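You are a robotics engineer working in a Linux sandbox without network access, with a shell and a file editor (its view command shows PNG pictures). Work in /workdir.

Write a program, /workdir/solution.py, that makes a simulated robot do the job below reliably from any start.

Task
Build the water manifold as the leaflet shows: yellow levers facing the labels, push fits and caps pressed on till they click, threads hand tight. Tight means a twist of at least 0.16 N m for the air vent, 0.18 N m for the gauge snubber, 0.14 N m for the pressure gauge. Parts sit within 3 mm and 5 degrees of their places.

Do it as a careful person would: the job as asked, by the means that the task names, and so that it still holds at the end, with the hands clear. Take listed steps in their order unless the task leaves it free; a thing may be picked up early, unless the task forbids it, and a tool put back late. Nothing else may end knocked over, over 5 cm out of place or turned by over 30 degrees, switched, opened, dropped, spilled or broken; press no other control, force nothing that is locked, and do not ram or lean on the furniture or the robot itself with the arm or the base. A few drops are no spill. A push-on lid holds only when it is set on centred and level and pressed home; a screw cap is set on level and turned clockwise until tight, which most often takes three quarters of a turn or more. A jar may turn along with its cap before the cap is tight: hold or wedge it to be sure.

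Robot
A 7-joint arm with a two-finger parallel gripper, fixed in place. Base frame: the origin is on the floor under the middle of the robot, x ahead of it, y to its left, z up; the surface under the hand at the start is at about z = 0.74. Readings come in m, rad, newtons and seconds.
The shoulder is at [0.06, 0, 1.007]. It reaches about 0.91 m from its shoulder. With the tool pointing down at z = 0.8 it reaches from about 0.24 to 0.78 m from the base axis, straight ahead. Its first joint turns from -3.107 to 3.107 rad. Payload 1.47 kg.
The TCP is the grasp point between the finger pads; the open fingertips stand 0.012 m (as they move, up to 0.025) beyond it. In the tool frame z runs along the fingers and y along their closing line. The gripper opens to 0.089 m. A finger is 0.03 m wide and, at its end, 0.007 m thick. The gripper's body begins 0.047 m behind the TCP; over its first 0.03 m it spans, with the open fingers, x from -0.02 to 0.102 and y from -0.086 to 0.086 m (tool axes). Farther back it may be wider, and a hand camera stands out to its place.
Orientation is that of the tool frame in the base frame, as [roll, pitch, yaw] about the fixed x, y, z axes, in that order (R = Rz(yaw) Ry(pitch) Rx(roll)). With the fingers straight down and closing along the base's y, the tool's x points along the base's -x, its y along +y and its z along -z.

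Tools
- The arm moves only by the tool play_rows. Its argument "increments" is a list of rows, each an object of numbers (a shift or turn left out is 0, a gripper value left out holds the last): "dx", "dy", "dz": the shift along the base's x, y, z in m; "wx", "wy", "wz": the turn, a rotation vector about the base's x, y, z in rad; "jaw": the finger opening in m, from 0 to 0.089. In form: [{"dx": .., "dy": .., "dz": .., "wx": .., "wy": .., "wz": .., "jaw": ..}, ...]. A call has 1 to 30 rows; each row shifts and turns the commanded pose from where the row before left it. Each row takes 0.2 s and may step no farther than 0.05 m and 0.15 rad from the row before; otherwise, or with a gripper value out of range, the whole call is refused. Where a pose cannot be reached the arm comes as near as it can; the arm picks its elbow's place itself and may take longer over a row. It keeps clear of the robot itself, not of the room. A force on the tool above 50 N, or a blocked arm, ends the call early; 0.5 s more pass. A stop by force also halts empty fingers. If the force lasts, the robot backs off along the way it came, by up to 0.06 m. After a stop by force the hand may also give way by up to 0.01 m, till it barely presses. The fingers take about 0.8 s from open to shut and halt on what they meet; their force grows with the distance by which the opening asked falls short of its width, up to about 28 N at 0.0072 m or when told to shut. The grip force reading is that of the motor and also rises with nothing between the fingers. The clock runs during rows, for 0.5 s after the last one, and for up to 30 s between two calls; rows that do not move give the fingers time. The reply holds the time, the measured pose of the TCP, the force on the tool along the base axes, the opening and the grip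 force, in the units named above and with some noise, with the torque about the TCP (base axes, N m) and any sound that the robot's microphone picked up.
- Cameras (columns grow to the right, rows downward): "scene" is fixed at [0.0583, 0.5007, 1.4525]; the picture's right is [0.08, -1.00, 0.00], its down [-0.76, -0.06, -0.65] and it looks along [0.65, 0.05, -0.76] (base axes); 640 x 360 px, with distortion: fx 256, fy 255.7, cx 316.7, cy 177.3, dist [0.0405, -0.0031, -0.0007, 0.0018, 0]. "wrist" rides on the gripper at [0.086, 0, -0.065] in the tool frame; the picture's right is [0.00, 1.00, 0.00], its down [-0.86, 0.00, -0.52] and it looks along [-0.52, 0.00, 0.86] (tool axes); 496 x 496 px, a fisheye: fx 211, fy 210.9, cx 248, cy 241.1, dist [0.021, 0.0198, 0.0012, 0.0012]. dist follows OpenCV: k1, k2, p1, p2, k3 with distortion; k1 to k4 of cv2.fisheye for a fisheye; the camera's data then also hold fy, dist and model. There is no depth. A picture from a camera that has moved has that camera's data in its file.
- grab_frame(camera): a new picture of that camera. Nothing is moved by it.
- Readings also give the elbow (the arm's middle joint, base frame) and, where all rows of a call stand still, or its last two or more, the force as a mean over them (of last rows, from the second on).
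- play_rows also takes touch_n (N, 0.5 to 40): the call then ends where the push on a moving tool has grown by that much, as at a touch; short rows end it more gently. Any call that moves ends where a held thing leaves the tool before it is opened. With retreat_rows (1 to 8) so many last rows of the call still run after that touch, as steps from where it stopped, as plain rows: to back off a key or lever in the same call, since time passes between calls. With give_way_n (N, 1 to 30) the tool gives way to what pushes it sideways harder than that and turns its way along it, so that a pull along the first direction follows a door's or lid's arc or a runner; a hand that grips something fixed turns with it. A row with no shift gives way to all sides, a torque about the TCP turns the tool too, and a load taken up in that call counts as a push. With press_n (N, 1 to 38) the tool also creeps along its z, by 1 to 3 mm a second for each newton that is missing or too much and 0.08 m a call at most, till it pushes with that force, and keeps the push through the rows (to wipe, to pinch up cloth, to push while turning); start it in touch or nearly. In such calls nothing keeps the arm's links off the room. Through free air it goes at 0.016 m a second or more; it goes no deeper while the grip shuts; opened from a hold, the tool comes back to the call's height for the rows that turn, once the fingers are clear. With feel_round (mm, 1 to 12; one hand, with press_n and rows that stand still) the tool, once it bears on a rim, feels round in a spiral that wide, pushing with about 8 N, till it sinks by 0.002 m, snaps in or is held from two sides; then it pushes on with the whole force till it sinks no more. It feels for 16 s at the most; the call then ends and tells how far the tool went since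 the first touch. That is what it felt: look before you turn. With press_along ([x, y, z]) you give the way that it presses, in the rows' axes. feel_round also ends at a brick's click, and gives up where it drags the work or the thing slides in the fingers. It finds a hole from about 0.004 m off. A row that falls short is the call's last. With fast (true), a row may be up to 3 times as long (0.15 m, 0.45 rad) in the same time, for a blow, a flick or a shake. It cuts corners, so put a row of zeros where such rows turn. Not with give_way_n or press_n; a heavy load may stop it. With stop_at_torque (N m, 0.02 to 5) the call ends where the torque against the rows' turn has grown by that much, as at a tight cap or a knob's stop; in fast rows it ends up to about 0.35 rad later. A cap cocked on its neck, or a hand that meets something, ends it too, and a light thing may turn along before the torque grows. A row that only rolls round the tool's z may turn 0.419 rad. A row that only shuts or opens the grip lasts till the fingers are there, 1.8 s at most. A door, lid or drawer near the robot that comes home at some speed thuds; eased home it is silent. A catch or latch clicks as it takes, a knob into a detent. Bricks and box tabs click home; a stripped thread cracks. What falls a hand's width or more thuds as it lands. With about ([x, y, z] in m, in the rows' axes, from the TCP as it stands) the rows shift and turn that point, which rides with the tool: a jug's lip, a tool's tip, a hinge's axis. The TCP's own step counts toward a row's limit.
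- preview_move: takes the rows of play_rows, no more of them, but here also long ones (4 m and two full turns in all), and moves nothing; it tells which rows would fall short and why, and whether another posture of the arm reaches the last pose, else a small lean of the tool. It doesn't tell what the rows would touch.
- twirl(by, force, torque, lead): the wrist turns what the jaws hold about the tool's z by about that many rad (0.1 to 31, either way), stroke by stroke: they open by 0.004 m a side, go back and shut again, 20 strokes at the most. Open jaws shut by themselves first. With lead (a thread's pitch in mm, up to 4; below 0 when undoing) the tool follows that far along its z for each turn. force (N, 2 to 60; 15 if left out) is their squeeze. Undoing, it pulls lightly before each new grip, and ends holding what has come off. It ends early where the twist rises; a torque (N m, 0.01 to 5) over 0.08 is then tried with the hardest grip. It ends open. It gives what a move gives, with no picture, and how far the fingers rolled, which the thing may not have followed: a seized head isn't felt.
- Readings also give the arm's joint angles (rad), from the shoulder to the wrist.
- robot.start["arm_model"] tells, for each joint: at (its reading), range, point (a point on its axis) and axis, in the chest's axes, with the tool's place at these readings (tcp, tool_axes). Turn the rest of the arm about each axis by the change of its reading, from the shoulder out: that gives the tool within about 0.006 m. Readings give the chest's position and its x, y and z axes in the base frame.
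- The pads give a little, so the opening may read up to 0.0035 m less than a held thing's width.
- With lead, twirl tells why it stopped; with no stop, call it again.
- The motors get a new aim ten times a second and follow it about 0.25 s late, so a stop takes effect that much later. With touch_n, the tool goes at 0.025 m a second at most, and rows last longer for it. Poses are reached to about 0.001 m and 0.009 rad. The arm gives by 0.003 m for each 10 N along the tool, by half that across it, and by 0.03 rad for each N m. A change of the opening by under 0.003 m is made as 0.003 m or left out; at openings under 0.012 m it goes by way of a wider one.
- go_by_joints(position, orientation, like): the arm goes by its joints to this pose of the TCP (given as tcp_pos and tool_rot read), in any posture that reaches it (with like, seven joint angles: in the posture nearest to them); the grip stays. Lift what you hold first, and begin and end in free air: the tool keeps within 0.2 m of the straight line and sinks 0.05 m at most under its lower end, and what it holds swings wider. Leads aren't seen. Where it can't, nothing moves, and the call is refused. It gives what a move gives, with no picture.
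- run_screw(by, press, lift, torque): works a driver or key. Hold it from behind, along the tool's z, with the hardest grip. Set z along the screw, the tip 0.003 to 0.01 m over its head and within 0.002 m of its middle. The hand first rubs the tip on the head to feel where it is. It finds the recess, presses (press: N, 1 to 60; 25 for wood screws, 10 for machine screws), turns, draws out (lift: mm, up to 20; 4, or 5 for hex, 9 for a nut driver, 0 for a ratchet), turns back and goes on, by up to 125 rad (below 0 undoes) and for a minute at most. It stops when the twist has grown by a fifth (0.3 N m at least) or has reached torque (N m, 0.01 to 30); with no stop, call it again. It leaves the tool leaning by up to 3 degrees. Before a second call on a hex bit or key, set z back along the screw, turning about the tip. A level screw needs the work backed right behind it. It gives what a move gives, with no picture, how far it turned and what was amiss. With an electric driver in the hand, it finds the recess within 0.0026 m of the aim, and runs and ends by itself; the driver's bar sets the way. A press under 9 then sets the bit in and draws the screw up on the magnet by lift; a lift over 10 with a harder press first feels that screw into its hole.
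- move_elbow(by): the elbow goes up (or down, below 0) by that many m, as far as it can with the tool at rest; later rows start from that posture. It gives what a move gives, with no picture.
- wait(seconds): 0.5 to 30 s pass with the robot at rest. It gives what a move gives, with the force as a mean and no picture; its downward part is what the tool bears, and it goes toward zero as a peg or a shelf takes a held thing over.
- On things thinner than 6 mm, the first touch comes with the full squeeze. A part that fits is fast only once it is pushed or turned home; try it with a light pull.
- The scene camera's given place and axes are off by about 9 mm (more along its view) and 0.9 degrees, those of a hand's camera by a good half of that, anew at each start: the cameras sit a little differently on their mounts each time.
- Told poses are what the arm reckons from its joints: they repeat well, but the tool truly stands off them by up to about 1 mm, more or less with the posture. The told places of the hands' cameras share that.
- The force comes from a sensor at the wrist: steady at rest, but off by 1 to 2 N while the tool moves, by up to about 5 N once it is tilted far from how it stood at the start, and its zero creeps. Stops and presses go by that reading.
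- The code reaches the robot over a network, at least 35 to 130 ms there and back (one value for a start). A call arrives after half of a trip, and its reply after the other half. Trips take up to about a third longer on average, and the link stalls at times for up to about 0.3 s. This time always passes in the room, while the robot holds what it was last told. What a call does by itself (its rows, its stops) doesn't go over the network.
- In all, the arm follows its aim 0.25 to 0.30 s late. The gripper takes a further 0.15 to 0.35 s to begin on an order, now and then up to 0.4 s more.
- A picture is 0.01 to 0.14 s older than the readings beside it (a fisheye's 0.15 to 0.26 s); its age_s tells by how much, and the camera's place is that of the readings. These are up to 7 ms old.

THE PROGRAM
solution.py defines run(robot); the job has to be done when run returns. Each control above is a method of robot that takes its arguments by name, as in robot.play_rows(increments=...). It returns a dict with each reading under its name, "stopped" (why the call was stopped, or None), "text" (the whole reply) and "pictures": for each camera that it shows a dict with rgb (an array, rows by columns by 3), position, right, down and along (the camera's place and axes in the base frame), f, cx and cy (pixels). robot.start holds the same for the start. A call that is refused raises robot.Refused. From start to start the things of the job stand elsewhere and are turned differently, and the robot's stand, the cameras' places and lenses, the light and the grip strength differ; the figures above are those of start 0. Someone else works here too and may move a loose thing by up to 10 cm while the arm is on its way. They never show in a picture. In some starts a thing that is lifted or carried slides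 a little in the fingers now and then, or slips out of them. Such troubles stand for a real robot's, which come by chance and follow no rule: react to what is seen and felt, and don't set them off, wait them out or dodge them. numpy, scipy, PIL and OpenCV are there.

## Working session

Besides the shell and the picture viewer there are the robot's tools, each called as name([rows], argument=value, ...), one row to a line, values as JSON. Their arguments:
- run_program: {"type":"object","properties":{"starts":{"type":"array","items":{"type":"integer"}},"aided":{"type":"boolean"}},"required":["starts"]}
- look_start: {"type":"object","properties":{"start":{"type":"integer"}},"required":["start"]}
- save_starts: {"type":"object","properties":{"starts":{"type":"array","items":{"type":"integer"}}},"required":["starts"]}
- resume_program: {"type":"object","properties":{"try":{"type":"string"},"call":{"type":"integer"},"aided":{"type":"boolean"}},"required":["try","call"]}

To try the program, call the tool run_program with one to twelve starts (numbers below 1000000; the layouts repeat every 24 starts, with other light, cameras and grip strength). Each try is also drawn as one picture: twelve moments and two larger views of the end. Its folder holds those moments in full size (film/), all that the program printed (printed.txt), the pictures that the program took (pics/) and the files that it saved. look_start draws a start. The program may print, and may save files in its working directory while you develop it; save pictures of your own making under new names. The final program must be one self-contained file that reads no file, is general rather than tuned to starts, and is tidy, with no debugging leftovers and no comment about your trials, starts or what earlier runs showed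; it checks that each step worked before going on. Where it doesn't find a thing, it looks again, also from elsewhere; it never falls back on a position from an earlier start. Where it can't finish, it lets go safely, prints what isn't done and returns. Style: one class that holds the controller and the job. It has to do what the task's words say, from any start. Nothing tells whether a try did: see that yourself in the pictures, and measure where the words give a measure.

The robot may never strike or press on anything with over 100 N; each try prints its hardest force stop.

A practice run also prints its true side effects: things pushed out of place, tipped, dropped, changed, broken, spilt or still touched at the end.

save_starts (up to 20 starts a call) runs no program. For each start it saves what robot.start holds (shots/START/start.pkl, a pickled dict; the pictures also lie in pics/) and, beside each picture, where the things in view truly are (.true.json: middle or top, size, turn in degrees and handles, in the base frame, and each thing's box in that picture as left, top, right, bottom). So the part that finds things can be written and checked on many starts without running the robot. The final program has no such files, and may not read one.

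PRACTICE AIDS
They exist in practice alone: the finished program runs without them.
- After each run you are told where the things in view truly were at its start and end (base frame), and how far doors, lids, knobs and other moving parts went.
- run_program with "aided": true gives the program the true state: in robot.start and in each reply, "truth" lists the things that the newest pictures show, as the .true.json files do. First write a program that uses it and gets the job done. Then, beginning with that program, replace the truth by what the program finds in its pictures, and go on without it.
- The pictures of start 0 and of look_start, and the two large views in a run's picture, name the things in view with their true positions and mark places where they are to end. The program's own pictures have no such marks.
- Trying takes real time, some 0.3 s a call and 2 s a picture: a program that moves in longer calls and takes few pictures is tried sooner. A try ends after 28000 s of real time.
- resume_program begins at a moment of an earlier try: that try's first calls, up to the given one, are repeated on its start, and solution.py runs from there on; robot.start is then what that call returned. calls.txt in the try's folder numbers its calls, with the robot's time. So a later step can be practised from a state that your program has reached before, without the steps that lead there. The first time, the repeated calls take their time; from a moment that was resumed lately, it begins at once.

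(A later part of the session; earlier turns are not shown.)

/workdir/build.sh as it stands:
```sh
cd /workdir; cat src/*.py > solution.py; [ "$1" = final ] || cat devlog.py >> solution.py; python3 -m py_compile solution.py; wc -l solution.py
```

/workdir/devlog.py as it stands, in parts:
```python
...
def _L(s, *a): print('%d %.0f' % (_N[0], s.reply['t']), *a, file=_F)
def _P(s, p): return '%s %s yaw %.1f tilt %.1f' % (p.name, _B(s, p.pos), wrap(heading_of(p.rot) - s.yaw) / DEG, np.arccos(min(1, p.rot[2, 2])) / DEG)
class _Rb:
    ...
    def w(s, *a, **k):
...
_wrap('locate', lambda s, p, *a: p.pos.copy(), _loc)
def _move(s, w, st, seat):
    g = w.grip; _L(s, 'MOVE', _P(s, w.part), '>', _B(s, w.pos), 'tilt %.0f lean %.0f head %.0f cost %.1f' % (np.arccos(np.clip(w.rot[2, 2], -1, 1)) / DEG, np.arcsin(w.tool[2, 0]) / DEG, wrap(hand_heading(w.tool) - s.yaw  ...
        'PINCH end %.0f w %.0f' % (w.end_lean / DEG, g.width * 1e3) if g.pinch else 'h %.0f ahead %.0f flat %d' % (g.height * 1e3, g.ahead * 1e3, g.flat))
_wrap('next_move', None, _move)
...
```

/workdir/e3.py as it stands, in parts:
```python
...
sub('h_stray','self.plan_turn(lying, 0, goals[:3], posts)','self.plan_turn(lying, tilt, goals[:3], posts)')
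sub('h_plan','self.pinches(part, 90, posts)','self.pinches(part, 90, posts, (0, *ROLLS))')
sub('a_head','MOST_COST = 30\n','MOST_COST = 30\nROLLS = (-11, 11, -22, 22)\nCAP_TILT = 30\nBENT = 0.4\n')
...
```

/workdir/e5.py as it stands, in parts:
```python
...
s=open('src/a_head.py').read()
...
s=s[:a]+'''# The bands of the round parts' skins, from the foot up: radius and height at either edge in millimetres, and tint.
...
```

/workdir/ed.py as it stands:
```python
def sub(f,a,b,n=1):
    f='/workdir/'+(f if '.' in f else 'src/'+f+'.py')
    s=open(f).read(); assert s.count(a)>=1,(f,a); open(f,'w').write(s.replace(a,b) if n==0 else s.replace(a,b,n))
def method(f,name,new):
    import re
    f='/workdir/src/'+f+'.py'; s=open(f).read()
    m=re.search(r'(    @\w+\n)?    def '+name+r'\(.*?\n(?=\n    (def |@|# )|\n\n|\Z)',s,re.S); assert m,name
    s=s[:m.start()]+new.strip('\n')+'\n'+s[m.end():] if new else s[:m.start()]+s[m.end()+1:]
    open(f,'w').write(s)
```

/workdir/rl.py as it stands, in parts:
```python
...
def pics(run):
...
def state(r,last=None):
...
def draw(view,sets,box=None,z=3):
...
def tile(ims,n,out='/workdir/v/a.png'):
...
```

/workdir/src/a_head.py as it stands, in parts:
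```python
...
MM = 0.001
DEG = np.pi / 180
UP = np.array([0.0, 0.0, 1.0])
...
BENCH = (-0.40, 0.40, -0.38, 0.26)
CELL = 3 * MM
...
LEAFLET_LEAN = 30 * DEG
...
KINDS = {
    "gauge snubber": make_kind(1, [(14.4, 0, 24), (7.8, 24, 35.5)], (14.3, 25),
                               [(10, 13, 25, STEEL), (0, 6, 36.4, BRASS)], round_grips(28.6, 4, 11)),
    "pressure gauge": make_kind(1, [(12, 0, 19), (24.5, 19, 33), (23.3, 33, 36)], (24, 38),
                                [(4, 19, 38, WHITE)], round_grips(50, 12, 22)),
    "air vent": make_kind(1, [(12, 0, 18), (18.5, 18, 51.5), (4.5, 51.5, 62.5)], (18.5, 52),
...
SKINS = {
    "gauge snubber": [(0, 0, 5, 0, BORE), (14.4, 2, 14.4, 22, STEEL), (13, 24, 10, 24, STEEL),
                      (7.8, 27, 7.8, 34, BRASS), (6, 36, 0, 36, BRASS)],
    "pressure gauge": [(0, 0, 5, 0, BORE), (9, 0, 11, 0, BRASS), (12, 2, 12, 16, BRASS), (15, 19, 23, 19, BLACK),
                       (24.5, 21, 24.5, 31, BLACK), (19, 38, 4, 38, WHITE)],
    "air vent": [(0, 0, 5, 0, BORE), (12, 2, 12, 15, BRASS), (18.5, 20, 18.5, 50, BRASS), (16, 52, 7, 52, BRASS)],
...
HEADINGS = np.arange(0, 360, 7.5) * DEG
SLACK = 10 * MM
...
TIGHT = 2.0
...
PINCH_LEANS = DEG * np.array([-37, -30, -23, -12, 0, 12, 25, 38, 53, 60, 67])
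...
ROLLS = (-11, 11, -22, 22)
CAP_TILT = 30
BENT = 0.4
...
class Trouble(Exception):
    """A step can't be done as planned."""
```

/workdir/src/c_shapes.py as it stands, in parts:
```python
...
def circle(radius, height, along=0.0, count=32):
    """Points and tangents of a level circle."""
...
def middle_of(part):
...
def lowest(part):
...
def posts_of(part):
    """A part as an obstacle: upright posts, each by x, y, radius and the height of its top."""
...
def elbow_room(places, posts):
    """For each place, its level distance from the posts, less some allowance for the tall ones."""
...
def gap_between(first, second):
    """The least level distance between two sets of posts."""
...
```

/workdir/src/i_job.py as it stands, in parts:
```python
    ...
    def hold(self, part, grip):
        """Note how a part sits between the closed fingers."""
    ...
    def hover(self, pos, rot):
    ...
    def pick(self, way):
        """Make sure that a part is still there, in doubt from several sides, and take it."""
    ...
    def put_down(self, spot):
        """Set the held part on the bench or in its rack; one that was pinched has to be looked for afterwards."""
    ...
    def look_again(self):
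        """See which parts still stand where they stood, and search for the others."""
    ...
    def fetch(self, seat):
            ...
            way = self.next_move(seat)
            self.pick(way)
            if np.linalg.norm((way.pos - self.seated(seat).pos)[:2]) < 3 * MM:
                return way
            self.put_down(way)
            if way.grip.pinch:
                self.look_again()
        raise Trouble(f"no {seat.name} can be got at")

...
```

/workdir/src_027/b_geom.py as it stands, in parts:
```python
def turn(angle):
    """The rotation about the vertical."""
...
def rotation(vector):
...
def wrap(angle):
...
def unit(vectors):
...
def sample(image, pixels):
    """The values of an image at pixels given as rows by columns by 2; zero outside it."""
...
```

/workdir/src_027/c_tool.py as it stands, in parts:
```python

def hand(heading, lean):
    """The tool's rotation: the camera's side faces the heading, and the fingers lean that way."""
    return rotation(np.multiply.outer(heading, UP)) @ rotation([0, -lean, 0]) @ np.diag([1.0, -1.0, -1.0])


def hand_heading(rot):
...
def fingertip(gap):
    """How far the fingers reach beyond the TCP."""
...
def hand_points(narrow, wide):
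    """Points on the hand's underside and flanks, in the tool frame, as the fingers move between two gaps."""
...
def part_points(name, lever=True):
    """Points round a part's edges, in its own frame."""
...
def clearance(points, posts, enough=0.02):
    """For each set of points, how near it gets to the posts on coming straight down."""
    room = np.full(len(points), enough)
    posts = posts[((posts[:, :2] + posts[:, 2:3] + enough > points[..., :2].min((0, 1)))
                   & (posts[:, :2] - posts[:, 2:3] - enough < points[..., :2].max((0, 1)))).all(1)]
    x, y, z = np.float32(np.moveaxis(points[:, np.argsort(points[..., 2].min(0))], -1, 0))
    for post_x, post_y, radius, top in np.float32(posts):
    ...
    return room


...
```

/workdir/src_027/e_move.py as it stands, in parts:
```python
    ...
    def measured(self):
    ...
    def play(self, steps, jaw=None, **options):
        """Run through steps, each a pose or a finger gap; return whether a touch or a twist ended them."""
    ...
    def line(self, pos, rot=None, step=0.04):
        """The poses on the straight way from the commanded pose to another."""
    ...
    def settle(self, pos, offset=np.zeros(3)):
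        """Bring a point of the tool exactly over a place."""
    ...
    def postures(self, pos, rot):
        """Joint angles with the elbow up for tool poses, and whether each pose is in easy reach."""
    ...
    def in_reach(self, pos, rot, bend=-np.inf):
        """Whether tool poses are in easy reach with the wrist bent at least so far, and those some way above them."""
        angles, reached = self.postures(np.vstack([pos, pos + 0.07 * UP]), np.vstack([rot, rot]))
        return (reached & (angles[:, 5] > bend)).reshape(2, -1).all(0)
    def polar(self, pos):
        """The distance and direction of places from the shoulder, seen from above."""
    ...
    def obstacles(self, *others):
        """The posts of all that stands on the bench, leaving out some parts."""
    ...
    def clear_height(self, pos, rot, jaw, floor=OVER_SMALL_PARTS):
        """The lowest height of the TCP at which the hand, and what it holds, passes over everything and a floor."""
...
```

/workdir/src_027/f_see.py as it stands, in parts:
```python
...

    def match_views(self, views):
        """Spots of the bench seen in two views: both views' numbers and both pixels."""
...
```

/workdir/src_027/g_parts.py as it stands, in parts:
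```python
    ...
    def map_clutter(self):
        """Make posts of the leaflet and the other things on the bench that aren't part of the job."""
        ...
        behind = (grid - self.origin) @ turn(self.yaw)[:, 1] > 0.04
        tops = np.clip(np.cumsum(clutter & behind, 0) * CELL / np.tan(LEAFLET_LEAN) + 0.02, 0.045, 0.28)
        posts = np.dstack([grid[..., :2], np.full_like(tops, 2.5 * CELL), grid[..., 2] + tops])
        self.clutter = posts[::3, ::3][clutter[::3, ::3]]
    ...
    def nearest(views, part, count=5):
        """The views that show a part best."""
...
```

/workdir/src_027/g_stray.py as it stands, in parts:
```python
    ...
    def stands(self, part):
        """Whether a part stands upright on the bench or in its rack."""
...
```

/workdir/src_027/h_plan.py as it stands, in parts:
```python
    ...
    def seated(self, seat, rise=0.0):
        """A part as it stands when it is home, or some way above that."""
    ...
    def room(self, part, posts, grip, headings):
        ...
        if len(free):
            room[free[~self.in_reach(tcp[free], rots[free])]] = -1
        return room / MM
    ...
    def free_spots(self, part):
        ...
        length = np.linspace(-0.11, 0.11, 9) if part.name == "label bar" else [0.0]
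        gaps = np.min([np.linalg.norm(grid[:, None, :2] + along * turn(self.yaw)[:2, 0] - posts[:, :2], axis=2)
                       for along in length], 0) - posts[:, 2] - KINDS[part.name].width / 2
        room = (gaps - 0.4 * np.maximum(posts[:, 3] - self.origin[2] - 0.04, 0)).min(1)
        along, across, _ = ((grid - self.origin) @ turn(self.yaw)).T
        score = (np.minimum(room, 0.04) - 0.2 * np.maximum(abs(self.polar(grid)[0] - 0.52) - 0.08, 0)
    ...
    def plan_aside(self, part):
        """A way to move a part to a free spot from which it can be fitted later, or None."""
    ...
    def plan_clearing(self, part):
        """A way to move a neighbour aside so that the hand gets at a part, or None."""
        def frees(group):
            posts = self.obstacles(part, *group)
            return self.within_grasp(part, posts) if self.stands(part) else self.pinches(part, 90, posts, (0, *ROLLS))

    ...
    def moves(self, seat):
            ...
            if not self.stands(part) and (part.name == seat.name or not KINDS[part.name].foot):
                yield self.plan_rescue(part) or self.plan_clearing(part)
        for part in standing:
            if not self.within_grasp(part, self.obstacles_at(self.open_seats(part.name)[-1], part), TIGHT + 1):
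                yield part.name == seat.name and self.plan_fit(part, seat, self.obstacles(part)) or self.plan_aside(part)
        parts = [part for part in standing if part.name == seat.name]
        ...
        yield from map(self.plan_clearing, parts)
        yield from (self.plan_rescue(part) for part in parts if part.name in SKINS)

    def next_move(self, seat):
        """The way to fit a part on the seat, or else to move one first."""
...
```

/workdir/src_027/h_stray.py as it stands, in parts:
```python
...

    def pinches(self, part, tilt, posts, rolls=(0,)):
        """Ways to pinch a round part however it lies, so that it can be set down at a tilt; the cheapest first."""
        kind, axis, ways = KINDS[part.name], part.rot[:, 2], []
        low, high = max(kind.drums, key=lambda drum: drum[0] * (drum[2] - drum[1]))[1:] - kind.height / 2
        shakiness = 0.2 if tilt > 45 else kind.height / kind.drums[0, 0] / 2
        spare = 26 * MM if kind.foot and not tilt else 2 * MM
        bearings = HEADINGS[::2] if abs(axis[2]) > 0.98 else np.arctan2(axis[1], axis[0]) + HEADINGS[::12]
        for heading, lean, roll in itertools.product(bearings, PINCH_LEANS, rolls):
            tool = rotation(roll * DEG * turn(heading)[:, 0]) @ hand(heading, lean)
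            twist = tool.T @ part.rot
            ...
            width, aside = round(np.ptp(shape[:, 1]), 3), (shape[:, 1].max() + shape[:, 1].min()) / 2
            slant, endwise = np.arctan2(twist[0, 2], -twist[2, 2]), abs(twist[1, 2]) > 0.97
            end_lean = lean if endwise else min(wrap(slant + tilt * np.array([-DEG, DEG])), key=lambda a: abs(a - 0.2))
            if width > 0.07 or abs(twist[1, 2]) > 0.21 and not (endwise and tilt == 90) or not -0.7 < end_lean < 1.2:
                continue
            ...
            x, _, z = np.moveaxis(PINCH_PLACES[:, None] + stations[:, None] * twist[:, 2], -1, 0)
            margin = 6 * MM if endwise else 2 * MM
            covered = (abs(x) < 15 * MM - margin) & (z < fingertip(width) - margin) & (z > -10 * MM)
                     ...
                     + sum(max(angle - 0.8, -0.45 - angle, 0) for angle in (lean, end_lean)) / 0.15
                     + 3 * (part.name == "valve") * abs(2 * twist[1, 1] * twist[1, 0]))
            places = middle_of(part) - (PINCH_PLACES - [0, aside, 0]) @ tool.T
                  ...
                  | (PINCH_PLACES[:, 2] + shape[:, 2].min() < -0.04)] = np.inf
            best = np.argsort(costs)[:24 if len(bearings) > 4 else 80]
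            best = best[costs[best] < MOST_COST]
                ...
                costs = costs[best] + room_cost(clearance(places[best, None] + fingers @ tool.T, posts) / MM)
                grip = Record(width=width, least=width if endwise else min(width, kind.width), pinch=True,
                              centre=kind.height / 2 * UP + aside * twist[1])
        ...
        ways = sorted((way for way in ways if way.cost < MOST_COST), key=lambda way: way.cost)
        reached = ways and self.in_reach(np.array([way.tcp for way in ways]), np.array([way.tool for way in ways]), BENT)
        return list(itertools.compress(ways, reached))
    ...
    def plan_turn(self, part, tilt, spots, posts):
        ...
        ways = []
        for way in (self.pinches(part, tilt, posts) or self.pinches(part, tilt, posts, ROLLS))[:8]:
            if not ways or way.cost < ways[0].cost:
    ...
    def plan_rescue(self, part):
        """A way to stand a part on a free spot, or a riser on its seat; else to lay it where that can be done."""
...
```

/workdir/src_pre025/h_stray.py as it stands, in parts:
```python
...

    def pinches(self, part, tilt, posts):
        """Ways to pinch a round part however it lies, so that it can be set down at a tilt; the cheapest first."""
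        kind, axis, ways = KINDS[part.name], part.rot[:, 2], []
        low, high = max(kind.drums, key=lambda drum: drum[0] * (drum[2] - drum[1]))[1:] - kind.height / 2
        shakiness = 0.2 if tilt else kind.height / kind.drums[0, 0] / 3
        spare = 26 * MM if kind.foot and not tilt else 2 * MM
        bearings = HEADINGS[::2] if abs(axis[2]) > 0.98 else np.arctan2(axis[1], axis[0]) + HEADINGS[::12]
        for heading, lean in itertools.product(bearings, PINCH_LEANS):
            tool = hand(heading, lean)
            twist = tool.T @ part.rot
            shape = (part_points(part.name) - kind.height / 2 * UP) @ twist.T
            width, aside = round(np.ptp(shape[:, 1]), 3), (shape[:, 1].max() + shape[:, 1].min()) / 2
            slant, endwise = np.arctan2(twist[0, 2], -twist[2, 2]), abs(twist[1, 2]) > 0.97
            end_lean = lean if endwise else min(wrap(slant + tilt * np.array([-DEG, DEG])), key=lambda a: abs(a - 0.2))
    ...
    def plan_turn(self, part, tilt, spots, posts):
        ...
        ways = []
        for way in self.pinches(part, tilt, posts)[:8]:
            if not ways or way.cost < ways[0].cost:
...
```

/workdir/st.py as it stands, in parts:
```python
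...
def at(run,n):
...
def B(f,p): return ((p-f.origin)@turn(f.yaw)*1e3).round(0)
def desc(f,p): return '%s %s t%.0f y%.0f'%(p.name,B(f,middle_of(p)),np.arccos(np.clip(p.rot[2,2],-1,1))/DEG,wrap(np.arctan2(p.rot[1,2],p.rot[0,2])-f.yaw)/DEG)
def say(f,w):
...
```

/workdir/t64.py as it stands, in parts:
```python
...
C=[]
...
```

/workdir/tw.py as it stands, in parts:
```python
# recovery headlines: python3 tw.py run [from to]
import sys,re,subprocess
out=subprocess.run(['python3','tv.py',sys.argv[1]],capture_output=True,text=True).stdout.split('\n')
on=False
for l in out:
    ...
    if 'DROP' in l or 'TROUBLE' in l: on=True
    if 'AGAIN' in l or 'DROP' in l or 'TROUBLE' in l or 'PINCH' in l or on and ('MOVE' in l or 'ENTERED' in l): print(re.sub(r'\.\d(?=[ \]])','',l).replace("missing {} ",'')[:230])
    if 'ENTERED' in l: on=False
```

```bash
cd /workdir && cat > /tmp/e.py <<'EOF'
import sys; sys.path.insert(0,'/workdir')
from ed import *
sub('h_stray','''    def pinches(self, part, tilt, posts, rolls=(0,)):
        """Ways to pinch a round part however it lies, so that it can be set down at a tilt; the cheapest first."""''',
'''    def pinches(self, part, tilt, posts):
        """Ways to pinch a round part however it lies, so that it can be set down at a tilt; the cheapest first.

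        The fingers close level and square to the part if they can; else rolled, or at last askew.
        """
        axis = part.rot[:, 2]
        square = HEADINGS[::2] if abs(axis[2]) > 0.98 else np.arctan2(axis[1], axis[0]) + HEADINGS[::12]
        ways = self.pinches_from(square, (0,), part, tilt, posts) or self.pinches_from(square, ROLLS, part, tilt, posts)
        if not ways and tilt == 90 and len(square) == 4:
            ways = self.pinches_from(square[0] + np.delete(HEADINGS[::2], np.s_[::6]), (0,), part, tilt, posts)
        return ways

    def pinches_from(self, bearings, rolls, part, tilt, posts):''')
sub('h_stray','''        kind, axis, ways = KINDS[part.name], part.rot[:, 2], []
''','''        kind, ways = KINDS[part.name], []
''')
sub('h_stray','''        bearings = HEADINGS[::2] if abs(axis[2]) > 0.98 else np.arctan2(axis[1], axis[0]) + HEADINGS[::12]
''','')
sub('h_stray','abs(twist[1, 2]) > 0.97','abs(twist[1, 2]) > 0.21')
sub('h_stray','''            if width > 0.07 or abs(twist[1, 2]) > 0.21 and not (endwise and tilt == 90) or not -0.7 < end_lean < 1.2:''',
'''            if width > 0.07 or endwise and tilt != 90 or not -0.7 < end_lean < 1.2:''')
sub('h_stray','''                     + 3 * (part.name == "valve")''','''                     + 8 * abs(twist[1, 2]) * np.hypot(*twist[1, :2]) + 3 * (part.name == "valve")''')
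sub('h_stray','least=width if endwise else min(width, kind.width)','least=min(width, kind.width, kind.height)')
sub('h_stray','(self.pinches(part, tilt, posts) or self.pinches(part, tilt, posts, ROLLS))[:8]','self.pinches(part, tilt, posts)[:8]')
sub('h_plan','self.pinches(part, 90, posts, (0, *ROLLS))','self.pinches(part, 90, posts)')
sub('h_plan','''        gaps = np.min([np.linalg.norm(grid[:, None, :2] + along * turn(self.yaw)[:2, 0] - posts[:, :2], axis=2)
                       for along in length], 0) - posts[:, 2] - KINDS[part.name].width / 2
        room = (gaps - 0.4 * np.maximum(posts[:, 3] - self.origin[2] - 0.04, 0)).min(1)
''','''        room = np.min([elbow_room(grid + along * turn(self.yaw)[:, 0], posts) for along in length], 0)
        room -= KINDS[part.name].width / 2
''') if 0 else 0
open('/workdir/src/h_stray.py','a').write('''
    def open_ways(self, part, posts):
        """Level shifts that would give a part more room without running it into anything; the best first."""
        own = posts_of(part)
        walls = posts[posts[:, 3] > lowest(part) + 3 * MM]
        spine = own[np.linspace(0, len(own) - 1, 8).astype(int), :2]
        least, room, shifts = min(gap_between(own, walls), 3 * MM) - MM, elbow_room(spine, posts).max(), []
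        for way in turn_of(HEADINGS[::2]):
            for length in np.arange(1, 17) * 0.01:
                places = spine + length * way[:2]
                if gap_between(own + [*length * way, 0], walls) < least or self.inland(places).min() < 0.035:
                    break
                gain = min(elbow_room(places, posts).max(), 0.045) - room - 0.05 * length
                if gain > 3 * MM:
                    shifts.append((gain, length * way))
        return [shift for _, shift in sorted(shifts, key=lambda pair: -pair[0])]

    def plan_push(self, part):
        """A way to push a part with the closed fingers to where it has more room, or None."""
        posts, middle, fingers = self.obstacles(part), middle_of(part), hand_points(0.0, 0.0)
        shape = part.pos + part_points(part.name) @ part.rot.T
        top = posts_of(part)[:, 3].max()
        turns = np.array(list(itertools.product(HEADINGS[::4], PINCH_LEANS[[0, 2, 4, 6, 7, 8]], (0, -20, 20))))
        tools = np.array([rotation(roll * DEG * turn(heading)[:, 0]) @ hand(heading, lean) for heading, lean, roll in turns])
        hands = fingers @ tools.transpose(0, 2, 1)
        awkward = abs(wrap(turns[:, 0] - self.polar(middle)[1])) + abs(turns[:, 1] - 0.3) + abs(turns[:, 2]) / 20
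        for shift, height in itertools.product(self.open_ways(part, posts)[:60:3], (4 * MM, 14 * MM)):
            way, height = unit(shift), self.origin[2] + height
            if height > top - 1.5 * MM:
                continue
            lane = shape[abs((shape - middle) @ np.cross(UP, way)) < 0.02]
            tcps = (height - hands[..., 2].min(1))[:, None] * UP
            tips = np.array([points[points[:, 2] + tcp[2] < top + 2 * MM] for points, tcp in zip(hands, tcps)], object)
            tcps[:, :2] = [(middle - tip.mean(0) + way * (((lane - middle) @ way).min() - 4 * MM
                                                           - ((tip - tip.mean(0)) @ way).max()))[:2] for tip in tips]
            free = np.argsort(awkward)
            for share in np.linspace(0, 1, 2 + int(np.linalg.norm(shift) / 0.012)):
                if len(free):
                    free = free[clearance(tcps[free, None] + share * shift + hands[free], posts, 3 * MM) > TIGHT * MM]
            for share in (0, 1):
                if len(free):
                    free = free[self.in_reach(tcps[free] + share * shift, tools[free], BENT)]
            if len(free):
                return Record(part=part, grip=None, tcp=tcps[free[0]], tool=tools[free[0]], shift=shift + 4 * MM * way)
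        return None
''')
sub('h_stray','for way in turn_of(HEADINGS[::2]):','for way in circle(1.0, 0.0, count=24)[0]:')
sub('f_see','''    def match_views(''','''    def inland(self, places):
        """How far places are from the edge of the bench."""
        cells = ((places - self.origin[:2]) @ turn(self.yaw)[:2, :2] - BENCH[::2]) / CELL
        return sample(self.chart.inland, cells[None])[0]

    def match_views(''')
EOF
python3 /tmp/e.py; cat > t67.py <<'EOF'
from t64 import *
f=at('025_start122',2664); C.append(('bar',f,[p for p in f.loose if p.name=='label bar'][0]))
def sayp(f,w): return 'PUSH by %s from %s lean %.0f roll %.0f head %.0f'%((w.shift@turn(f.yaw)*1e3).round(0),B(f,w.tcp),np.arcsin(w.tool[2,0])/DEG,np.arcsin(w.tool[2,1])/DEG,wrap(hand_heading(w.tool)-f.yaw-np.pi/2)/DEG) if w else 'no push'
if __name__=='__main__':
  for i in (0,1,6,9,10,12,15,23,27,28,29,32,35,len(C)-1)[int(sys.argv[1])::2]:
    k,f,p=C[i]; t0=time.time(); w=p.name in SKINS and f.plan_rescue(p); t1=time.time(); print(i,k,say(f,w) if w else desc(f,p)+' NONE','%.0fs'%(t1-t0),'|',sayp(f,f.plan_push(p)),len(f.open_ways(p,f.obstacles(p))),'%.0fs'%(time.time()-t1),flush=True)
EOF
export OMP_NUM_THREADS=1; python3 t67.py 0 > o1.txt 2>&1 & python3 t67.py 1 > o2.txt 2>&1; wait; cat o1.txt o2.txt
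```

```text
0 025_start121 blue riser [-89.  49.   9.] t90 y-6 NONE 2s | PUSH by [-104.   -0.    0.] from [-13.  54.  39.] lean -0 roll -20 head 45 133 11s
6 73 blue riser [ -40. -140.    9.] t90 y115 NONE 2s | no push 12 3s
10 73 test cap [  53. -128.   13.] t85 y7 NONE 4s | PUSH by [ 31. -31.   0.] from [  34. -101.   41.] lean 53 roll 0 head 105 58 5s
15 74 vent cap [-102.  -45.    6.] t180 y0 NONE 14s | no push 9 2s
27 77 red riser [-39. 101.   9.] t90 y16 NONE 4s | no push 57 23s
29 77 valve [-84. 110.  13.] t90 y-162 NONE 11s | no push 21 8s
35 78 red riser [-156.  -82.    9.] t90 y123 NONE 2s | no push 1 1s
1 025_start125 test cap [170.  78.   9.] t0 y45 NONE 58s | no push 21 10s
9 73 test cap [ -92. -199.   12.] t90 y-63 NONE 2s | PUSH by [-14.   0.   0.] from [  24. -193.   43.] lean -37 roll 0 head 135 62 6s
12 74 pressure gauge [162. 123.  18.] t180 y0 NONE 31s | no push 101 20s
23 76 vent cap [  5. -47.   9.] t90 y40 NONE 1s | PUSH by [149. -40.   0.] from [-22. -39.  38.] lean 0 roll 0 head 15 86 2s
28 77 gauge snubber [ -47. -109.   23.] t41 y-3 NONE 8s | PUSH by [-23.   6.   0.] from [  27. -127.   33.] lean 35 roll -20 head 165 30 1s
32 77 test cap [-128. -101.   12.] t90 y-91 NONE 3s | no push 13 2s
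42 bar label bar [ 49. -67.   7.] t0 y0 NONE 0s | PUSH by [84.  0.  0.] from [-100.  -70.   31.] lean 53 roll 0 head -60 72 2s
```

```bash
cd /workdir && cat > /tmp/e.py <<'EOF'
import sys; sys.path.insert(0,'/workdir')
from ed import *
sub('h_stray','margin = 6 * MM if endwise else 2 * MM','margin = min(6 * MM, kind.width / 4) if endwise else 2 * MM')
sub('h_stray','[:24 if len(bearings) > 4 else 80]','[:80 if endwise or len(bearings) == 4 else 24]')
method('h_stray','plan_push','''
    def plan_push(self, part):
        """A way to push a part with the closed fingers to where it has more room, or None."""
        posts, own, middle = self.obstacles(part), posts_of(part), middle_of(part)
        shape = part.pos + part_points(part.name) @ part.rot.T - middle
        heading, lean, roll = np.array(list(itertools.product(HEADINGS[::3], PUSH_LEANS, PUSH_ROLLS))).T
        order = np.argsort(abs(wrap(heading - self.polar(middle)[1])) + abs(lean - 0.3) + 3 * abs(roll))
        tools = np.array([hand(*angles) for angles in zip(heading[order], lean[order], roll[order])])
        hands = hand_points(0.0, 0.0) @ tools.transpose(0, 2, 1)
        tips = tools[:, :, 2] * fingertip(0.0)
        tips[:, 2] = hands[..., 2].min(1)
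        for shift, height in itertools.product(self.open_ways(part, posts)[:60:3], (4 * MM, 14 * MM)):
            way = unit(shift)
            rear = (shape @ way)[abs(shape @ np.cross(UP, way)) < 0.02].min()
            tcps = np.r_[(middle + (rear - 10 * MM) * way)[:2], self.origin[2] + height] - tips
            free = touching = np.arange(len(tools) * (self.origin[2] + height < own[:, 3].max() - 1.5 * MM))
            for _ in range(8):
                touching = touching[clearance(tcps[touching, None] + hands[touching], own, 4 * MM) < 3 * MM]
                tcps[touching] -= 3 * MM * way
            free = np.setdiff1d(free, touching)
            for share in np.linspace(0, 1, 2 + int(np.linalg.norm(shift) / 0.012)):
                free = free[clearance(tcps[free, None] + share * shift + hands[free], posts, 3 * MM) > TIGHT * MM]
            for k in free[self.in_reach(tcps[free], tools[free], BENT) & self.in_reach(tcps[free] + shift, tools[free], BENT)]:
                return Record(part=part, grip=None, tcp=tcps[k], tool=tools[k], shift=shift + 4 * MM * way)
        return None
''')
sub('c_tool','''def hand(heading, lean):
    """The tool's rotation: the camera's side faces the heading, and the fingers lean that way."""
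    return rotation(np.multiply.outer(heading, UP)) @ rotation([0, -lean, 0]) @ np.diag([1.0, -1.0, -1.0])''',
'''def hand(heading, lean, roll=0.0):
    """The tool's rotation: the camera's side faces the heading, the fingers lean that way and roll to the left."""
    tilt = rotation([roll, 0, 0]) @ rotation([0, -lean, 0])
    return rotation(np.multiply.outer(heading, UP)) @ tilt @ np.diag([1.0, -1.0, -1.0])''')
sub('h_stray','tool = rotation(roll * DEG * turn(heading)[:, 0]) @ hand(heading, lean)','tool = hand(heading, lean, roll * DEG)')
sub('a_head','CAP_TILT =','PUSH_LEANS, PUSH_ROLLS = DEG * np.array([-30, -15, 0, 15, 30, 45, 60]), DEG * np.array([0, -20, 20])\nCAP_TILT =')
sub('c_tool','''    room = np.full(len(points), enough)
''','''    room = np.full(len(points), enough)
    if not len(points):
        return room
''')
sub('e_move','''        angles, reached = self.postures(np.vstack([pos, pos + 0.07''','''        if not len(pos):
            return np.zeros(0, bool)
        angles, reached = self.postures(np.vstack([pos, pos + 0.07''')
sub('h_plan','''        if len(free):
            room[free[~self.in_reach(tcp[free], rots[free])]] = -1''','''        room[free[~self.in_reach(tcp[free], rots[free])]] = -1''')
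sub('h_stray','reached = ways and self.in_reach','reached = self.in_reach')
EOF
python3 /tmp/e.py; sed -i 's/print(i,k,say/print(i,p.name in SKINS and len(f.pinches(p,90,f.obstacles(p))),say/' t67.py
export OMP_NUM_THREADS=1; python3 t67.py 0 > o1.txt 2>&1 & python3 t67.py 1 > o2.txt 2>&1; wait; cat o1.txt o2.txt
```

```text
0 0 blue riser [-89.  49.   9.] t90 y-6 NONE 2s | PUSH by [-104.   -0.    0.] from [-19.  55.  39.] lean 0 roll -20 head 45 133 22s
6 0 blue riser [ -40. -140.    9.] t90 y115 NONE 2s | no push 12 6s
10 0 test cap [  53. -128.   13.] t85 y7 NONE 4s | PUSH by [ 31. -31.   0.] from [  34. -108.   42.] lean 14 roll -20 head -0 58 10s
15 0 vent cap [-102.  -45.    6.] t180 y0 NONE 12s | no push 9 7s
27 0 red riser [-39. 101.   9.] t90 y16 NONE 5s | no push 57 41s
29 0 valve [-84. 110.  13.] t90 y-162 NONE 11s | no push 21 23s
35 0 red riser [-156.  -82.    9.] t90 y123 NONE 2s | no push 1 3s
1 0 test cap [170.  78.   9.] t0 y45 NONE 45s | no push 21 32s
9 0 test cap [ -92. -199.   12.] t90 y-63 NONE 3s | no push 62 15s
12 0 pressure gauge [162. 123.  18.] t180 y0 NONE 35s | no push 101 50s
23 0 vent cap [  5. -47.   9.] t90 y40 NONE 1s | PUSH by [149. -40.   0.] from [-15. -48.  42.] lean 15 roll 0 head 0 86 4s
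28 0 gauge snubber [ -47. -109.   23.] t41 y-3 NONE 11s | PUSH by [44. -0.  0.] from [ -85. -101.   32.] lean 14 roll -20 head 90 30 11s
32 0 test cap [-128. -101.   12.] t90 y-91 NONE 3s | no push 13 6s
42 False label bar [ 49. -67.   7.] t0 y0 NONE 0s | PUSH by [84.  0.  0.] from [-102.  -73.   32.] lean 45 roll 0 head -68 72 5s
```

```bash
cd /workdir && cat > t68.py <<'EOF'
from t64 import *
k,f,p=C[int(sys.argv[1])]; posts=f.obstacles(p); m=middle_of(p); print(desc(f,p),f.polar(m),B(f,f.shoulder))
w=KINDS[p.name].width; H=hand_points(w,w+SLACK); hs=f.yaw+np.pi/2+HEADINGS[::2]
print('    ',' '.join('%4d'%(wrap(h-f.yaw-np.pi/2)/DEG) for h in hs))
for roll in (0,-20,20):
  for lean in (-30,-15,0,15,30,45,60):
    T=hand(hs,lean*DEG,roll*DEG); tc=m-T[:,:,2]*(fingertip(w)-.006); pts=tc[:,None]+H@T.transpose(0,2,1)
    c=clearance(pts,posts)*1e3; r=f.in_reach(tc,T,BENT); r0=f.postures(tc,T)[1]
    print('%3d %3d'%(roll,lean),' '.join('%3d%s'%(a,' ' if b else '~' if d else 'x') if a>-4 else '   .' for a,b,d in zip(c,r,r0)))
EOF
python3 t68.py 1; cat > t69.py <<'EOF'
from t64 import *
run='025_start125'; n=1469; k,f,p=C[1]
A=[r for r in pics(run) if n-70<r['n']<=n]; V=[state(r,A[-1])[1] for r in A]
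c=f.clutter; pts=np.c_[c[:,:2],c[:,3]]; base=np.c_[c[:,:2],0*c[:,3]+.74]
tile([draw(v,[(pts,(0,0,255)),(base,(255,0,0))],(0,0,496,380),1) for v in f.nearest(V,p,6)],3)
EOF
python3 t69.py
```

```text
test cap [170.  78.   9.] t0 y45 (np.float64(0.7071334241668866), np.float64(0.5625029732145905)) [  14. -612.  267.]
        0   14   30   45   59   74   89  105  120  135  149  164 -179 -164 -149 -135 -120 -104  -90  -75  -59  -45  -29  -15
  0 -30    .    .    .    .    .    .    .    .    .    .    .    .    .    .    .    .    .    .    .    .    .    .    .    .
  0 -15    .    .    .    .    .    .    .    .    .    .    .    .    .    .    .    .    .    .    .    .    .    .    .    .
  0   0    .    .    .    .    .    .    .    .    .    .    .    .    .    .  -1     .    .    .    .    .    .    .    .    .
  0  15    .    .    .    .    .    .    .    .    .    .    .    .    .    .    .    .    .    .    .    .    .    .    .    .
  0  30    .    .    .    .    .    .    .    .    .    .    .    .    .    .    .    .    .    .    .    .    .    .    .    .
  0  45    .    .    .    .    .    .    .    .    .    .    .    .    .    .    .    .    .    .    .    .    .    .    .    .
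  0  60    .    .    .    .    .    .    .    .    .    .    .    .    .    .    .    .    .    .    .    .    .    .    .    .
-20 -30    .    .    .    .    .    .    .    .    .    .    .    .    .    .    .    .    .    .    .    .    .    .    .    .
-20 -15    .    .    .    .    .    .    .    .    .    .    .    .    .    .  -2x    .    .    .    .    .    .    .    .    .
-20   0    .    .    .    .    .    .    .    .    .    .    .    .    .  -3x    .    .    .    .    .    .    .    .    .    .
-20  15    .    .    .    .    .    .    .    .    .    .    .    .    .    .    .    .    .    .    .    .    .    .    .    .
-20  30    .    .    .    .    .    .    .  -2x    .    .    .    .    .    .    .    .    .    .    .    .    .    .    .    .
-20  45    .    .    .    .    .    .  -2x    .    .    .    .    .    .    .    .    .    .    .    .    .    .    .    .    .
-20  60    .    .    .    .    .    .    .    .    .    .    .    .    .    .    .    .    .    .    .    .    .    .    .    .
 20 -30    .    .    .    .    .    .    .    .    .    .    .    .    .    .    .    .    .    .  -2     .    .    .    .    .
 20 -15    .    .    .    .    .    .    .    .    .    .    .    .    .    .    .    .    .    .    .  -3     .    .    .    .
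 20   0    .    .    .    .    .    .    .    .    .    .    .    .    .    .    .    .    .    .    .    .    .    .    .    .
 20  15    .    .    .    .    .    .    .    .    .    .    .    .    .    .    .    .    .    .    .    .    .    .    .    .
 20  30    .    .    .    .    .    .    .    .    .    .    .    .    .    .    .    .    .    .    .    .    .    .    .    .
 20  45    .    .    .    .    .    .    .    .    .    .    .    .    .    .    .    .    .    .    .    .    .    .    .    .
 20  60    .    .    .    .    .    .    .    .    .    .    .    .    .    .    .    .    .    .    .    .    .    .    .    .
```

View /workdir/v/a.png

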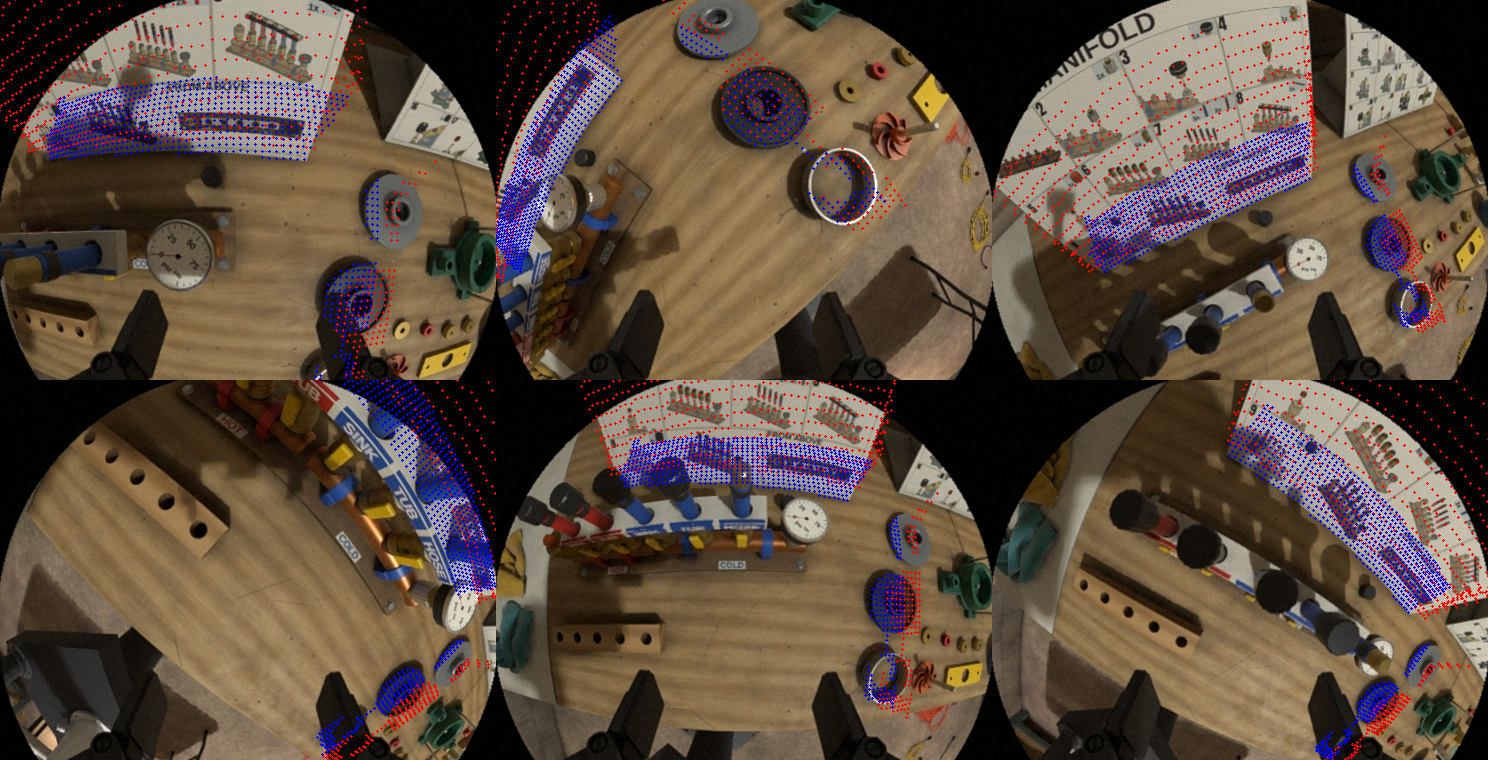

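```bash
cd /workdir && cat > /tmp/e.py <<'EOF'
import sys; sys.path.insert(0,'/workdir')
from ed import *
sub('g_parts','''        tops = np.clip(np.cumsum(clutter & behind, 0) * CELL / np.tan(LEAFLET_LEAN) + 0.02, 0.045, 0.28)
''','''        leaflet = labels == np.bincount(labels[clutter & behind], minlength=1).argmax()
        tops = np.clip(np.cumsum(clutter & behind, 0) * CELL / np.tan(LEAFLET_LEAN) + 5 * MM, 0.045 * ~leaflet, 0.28)
''')
sub('h_plan','''                yield self.plan_rescue(part) or self.plan_clearing(part)
''','''                yield self.plan_rescue(part) or self.plan_clearing(part)
                if part.name == seat.name:
                    yield self.plan_push(part)
''') if 0 else 0
sub('h_plan','''        yield from (self.plan_rescue(part) for part in parts if part.name in SKINS)
''','''        yield from (self.plan_rescue(part) for part in parts if part.name in SKINS)
        yield from (self.plan_push(part) for part in self.loose if part.name == seat.name)
''')
EOF
python3 /tmp/e.py; cat > t67.py <<'EOF'
from t64 import *
f=at('025_start122',2664); C.append(('bar',f,[p for p in f.loose if p.name=='label bar'][0]))
def reclutter(f):
    if getattr(f,'re',0): return
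    f.re=1; c=f.clutter; keep=f.loose,f.fitted; f.loose=getattr(f.chart,'parts',f.loose); f.fitted=[]; f.map_clutter(); f.loose,f.fitted=keep
    f.clutter=f.clutter[[np.abs(c[:,:2]-x[:2]).sum(1).min()<.002 for x in f.clutter]]
def sayp(f,w): return 'PUSH by %s from %s lean %.0f roll %.0f head %.0f'%((w.shift@turn(f.yaw)*1e3).round(0),B(f,w.tcp),np.arcsin(w.tool[2,0])/DEG,np.arcsin(w.tool[2,1])/DEG,wrap(hand_heading(w.tool)-f.yaw-np.pi/2)/DEG) if w else 'no push'
if __name__=='__main__':
  for i in (0,1,6,9,10,12,15,23,27,28,29,32,35,len(C)-1)[int(sys.argv[1])::2]:
    k,f,p=C[i]; reclutter(f); t0=time.time(); w=f.stands(p) and f.plan_aside(p) or p.name in SKINS and f.plan_rescue(p) or f.plan_clearing(p); t1=time.time(); print(i,say(f,w) if w else desc(f,p)+' NONE','%.0fs'%(t1-t0),'|','' if w else sayp(f,f.plan_push(p)),'%.0fs'%(time.time()-t1),flush=True)
EOF
export OMP_NUM_THREADS=1; python3 t67.py 0 > o1.txt 2>&1 & python3 t67.py 1 > o2.txt 2>&1; wait; cat o1.txt o2.txt
```

```text
0 blue riser [-89.  49.   9.] t90 y-6 NONE 5s | PUSH by [-114.   -0.    0.] from [-19.  55.  39.] lean 0 roll -20 head 45 10s
6 valve [  21. -154.   29.] t0 y45 > [ 200. -176.    0.] tilt 0 lean 25 head -145 c3.1 6s |  0s
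10 label bar [164. -95.   7.] t0 y45 > [128. -80.   0.] tilt 0 lean 0 head -88 c2.4 10s |  0s
15 vent cap [-102.  -45.    6.] t180 y0 NONE 14s | no push 2s
27 red riser [-39. 101.   9.] t90 y16 NONE 7s | no push 40s
29 valve [-84. 110.  13.] t90 y-162 > [ 196. -112.   16.] tilt 90 lean -12 head -72 c24.9 PINCH end -12 9s |  0s
35 red riser [-156.  -82.    9.] t90 y123 NONE 4s | no push 1s
1 test cap [170.  78.   9.] t0 y45 > [ 178. -139.    2.] tilt 11 lean 25 head -120 c19.9 PINCH end 25 50s |  0s
9 valve [ -57. -210.   29.] t0 y45 > [ 200. -188.    0.] tilt 0 lean 25 head 49 c2.3 6s |  0s
12 pressure gauge [162. 123.  18.] t180 y0 NONE 44s | no push 40s
23 vent cap [  5. -47.   9.] t90 y40 NONE 2s | PUSH by [149. -40.   0.] from [-15. -48.  42.] lean 15 roll 0 head 0 2s
28 gauge snubber [ -47. -109.   23.] t41 y-3 NONE 18s | PUSH by [44. -0.  0.] from [ -85. -101.   32.] lean 14 roll -20 head 90 3s
32 valve [-162.  -77.   29.] t0 y45 > [-232. -236.    0.] tilt 0 lean 25 head -101 c6.6 9s |  0s
42 label bar [ 49. -67.   7.] t0 y0 NONE 0s | PUSH by [84.  0.  0.] from [-102.  -73.   32.] lean 45 roll 0 head -68 4s
```

```bash
cd /workdir && grep -l -i resume *.py; ls runs/025_start121; sed -n '1712,1713p' runs/025_start121/calls.txt | cut -c1-200; grep -n "def grasp" -A14 src/i_job.py | head -5; ls -la runs/025_start121/*.pkl
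```

```text
calls.txt
film
film.png
pics
pics.pkl
printed.txt
solution.py
states.pkl
trace.txt
1712 3404.1 s grab_frame
1713 3412.3 s play_rows
35:    def grasp(self, part, grip, pos, rot):
36-        """From above a part, go down to a pose and close the fingers on it."""
37-        gap = grip.width + SLACK
38-        above = np.r_[pos[:2], min(self.pos[2], self.clear_height(pos, rot, gap) - 0.01)]
39-        self.play(self.line(above, rot) + [gap], gap)
-rw-r--r-- 1 agent agent 164779074 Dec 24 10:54 runs/025_start121/pics.pkl
-rw-r--r-- 1 agent agent   8760696 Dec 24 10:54 runs/025_start121/states.pkl
```

```bash
cd /workdir && cat > /tmp/e.py <<'EOF'
import sys; sys.path.insert(0,'/workdir')
from ed import *
method('i_job','grasp','''
    def descend(self, part, pos, rot, gap):
        """From above a part, go down to a pose at it with the fingers at a gap."""
        above = np.r_[pos[:2], min(self.pos[2], self.clear_height(pos, rot, gap) - 0.01)]
        self.play(self.line(above, rot) + [gap], gap)
        self.settle(pos)
        if self.shift((pos[2] - self.measured()[0][2]) * UP, touch_n=5) and self.measured()[0][2] > pos[2] + 3 * MM:
            raise Trouble(f"the hand met something on its way to the {part.name}")

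    def grasp(self, part, grip, pos, rot):
        """Go down to a pose and close the fingers on a part."""
        self.descend(part, pos, rot, grip.width + SLACK)
        self.play([0.0])
        if not grip.least - 3.5 * MM < self.reply["finger_gap"] < grip.width + 3.5 * MM:
            raise Trouble(f"the fingers didn't get the {part.name}")
        self.hold(part, grip)

    def push(self, way):
        """Push a part along the bench with the closed fingers."""
        self.hover(way.tcp, way.tool)
        self.descend(way.part, way.tcp, way.tool, 0.0)
        self.shift(way.shift, touch_n=6)
        self.shift(-4 * MM * unit(way.shift))
        self.shift(0.08 * UP)
''')
sub('i_job','''            self.pick(way)
            if np.linalg.norm((way.pos - self.seated(seat).pos)[:2]) < 3 * MM:
                return way
            self.put_down(way)
            if way.grip.pinch:
                self.look_again()''','''            if way.grip:
                self.pick(way)
                if np.linalg.norm((way.pos - self.seated(seat).pos)[:2]) < 3 * MM:
                    return way
                self.put_down(way)
            else:
                self.push(way)
            if not way.grip or way.grip.pinch:
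                self.look_again()''')
sub('devlog.py','''def _move(s, w, st, seat):
''','''def _move(s, w, st, seat):
    if not w.grip: return _L(s, 'MOVE', _P(s, w.part), 'PUSH by', w.shift @ turn(s.yaw) * 1e3, 'lean %.0f roll %.0f head %.0f' % (np.arcsin(w.tool[2, 0]) / DEG, np.arcsin(w.tool[2, 1]) / DEG, wrap(hand_heading(w.tool) - s.yaw - np.pi / 2) / DEG))
''')
sub('tw.py',"or 'PINCH' in l or","or 'PINCH' in l or 'PUSH' in l or")
EOF
python3 /tmp/e.py; sh build.sh; python3 tw.py 025_start123 | cut -c1-330 | tail -12; python3 tw.py 025_start124 | cut -c1-200 | tail -8; cat t60.py
```

```text
2004 solution.py
149 403 DROP 6 18 air vent [-163 -38 87] yaw 22 tilt 0.4
151 406 TROUBLE in enter dropped the air vent
333 780 AGAIN 742s missing {'red riser': 1, 'blue riser': 1} ['air vent [-131 -113 18] yaw 90 tilt 90 0.10', 'blue riser [87 -129 8. ] yaw 45 tilt 0 0.11']
333 780 MOVE valve [-101 -56 0. ] yaw 39 tilt 0 > [-220. -140. 0.] tilt 0 lean 25 head 39 cost 3 h 43 ahead 0 flat 0
348 813 TROUBLE in pick the valve isn't where it was
2323 4531 TROUBLE in next_move there is no test cap within grasp
2460 4798 AGAIN 236s missing {'test cap': 1} []
2460 4798 TROUBLE in next_move there is no test cap within grasp
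2585 5043 AGAIN 192s missing {'test cap': 1} []
2585 5043 TROUBLE in next_move there is no test cap within grasp
2720 5313 AGAIN 203s missing {'test cap': 1} []
2720 5313 TROUBLE in next_move there is no test cap within grasp
2720 5313 TROUBLE in fit the test cap couldn't be fitted
from rl import *
A=pics(sys.argv[1]); f,_=state(A[-1]); last={}
for r in A:
    for t in r['truth'] or []:
        if 'centre' not in t: continue
        c=(np.array(t['centre'])-f.origin)@turn(f.yaw)*1e3
        if sys.argv[2] in t['name']:
            k=tuple(np.round(c/6).astype(int))
            if not any(np.linalg.norm(c-q)<4 for q in last.get(t['name'],[])):
                last.setdefault(t['name'],[]).append(c); print(r['n'],t['name'],c.round(0),t.get('tilt'))
```

```bash
cd /workdir && export OMP_NUM_THREADS=1; python3 t60.py 025_start123 riser | tail -22; cat > t70.py <<'EOF'
from st import *
A=pics('025_start123'); print([r['n'] for r in A])
f=at('025_start123',333); print([(desc(f,p)) for p in f.loose if 'riser' in p.name])
for r in A[-30::8]+[A[-1]]: print(r['n'],[(B(f,np.array(t['centre'])).astype(int).tolist(),t['tilt']) for t in r['truth'] if 'riser' in t['name']])
EOF
python3 t70.py
```

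```text
213 blue riser [-37. -93.  61.] 33
216 red riser [ -54. -110.   59.] 9
216 red riser [  37. -118.   59.] 8
216 blue riser [-105. -113.   59.] 0
216 blue riser [  88. -129.   59.] 0
216 blue riser [  -8. -115.   59.] 8
409 red riser [ -44. -110.   59.] 12
409 blue riser [ -99. -112.   59.] 0
409 blue riser [  93. -130.   59.] 0
435 red riser [   2. -139.   59.] 13
435 red riser [  85. -130.   59.] 12
435 blue riser [ -44. -159.   60.] 14
435 blue riser [ 145. -131.   59.] 9
435 blue riser [  37. -136.   59.] 13
438 red riser [ -91. -195.   59.] 12
438 red riser [  -2. -155.   59.] 12
438 blue riser [-132. -202.   59.] 0
438 blue riser [  50. -144.   59.] 0
438 blue riser [ -45. -182.   59.] 13
441 red riser [ -97. -180.   59.] 9
441 blue riser [-145. -192.   59.] 14
441 blue riser [ -49. -179.   59.] 13
[3, 6, 9, 12, 15, 18, 21, 24, 27, 30, 35, 38, 41, 44, 47, 50, 53, 61, 103, 106, 113, 141, 144, 158, 161, 166, 169, 172, 175, 178, 181, 184, 187, 192, 195, 198, 201, 204, 207, 210, 213, 216, 219, 222, 225, 228, 231, 234, 239, 242, 245, 248, 251, 254, 257, 260, 265, 268, 271, 274, 277, 280, 283, 286, 289, 292, 295, 298, 301, 304, 307, 310, 315, 318, 324, 327, 330, 333, 336, 339, 342, 345, 348, 355, 358, 361, 364, 367, 370, 373, 376, 379, 382, 385, 388, 391, 394, 397, 400, 403, 406, 409, 412, 415, 420, 423, 426, 429, 432, 435, 438, 441, 446, 449, 452, 455, 458, 461, 464, 467, 470, 473, 476, 479, 482, 487, 490, 493, 496, 499]
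['red riser [ -91. -139.   59.] t0 y45', 'blue riser [ -43. -137.   59.] t0 y45', 'blue riser [  87. -130.   59.] t0 y45']
406 [([-54, -110, 59], 9), ([37, -118, 59], 8), ([-105, -113, 59], 0), ([88, -129, 59], 0), ([-8, -115, 59], 8)]
432 [([-44, -110, 59], 12), ([40, -118, 59], 11), ([-99, -112, 59], 0), ([93, -130, 59], 0), ([-6, -114, 59], 9)]
458 [([-97, -180, 59], 9), ([-5, -154, 59], 12), ([-145, -192, 59], 14), ([47, -144, 59], 0), ([-49, -179, 59], 13)]
482 [([-97, -180, 59], 9), ([-5, -154, 59], 12), ([-145, -192, 59], 14), ([47, -144, 59], 0), ([-49, -179, 59], 13)]
499 [([-97, -180, 59], 9), ([-5, -154, 59], 12), ([-145, -192, 59], 14), ([47, -144, 59], 0), ([-49, -179, 59], 13)]
```

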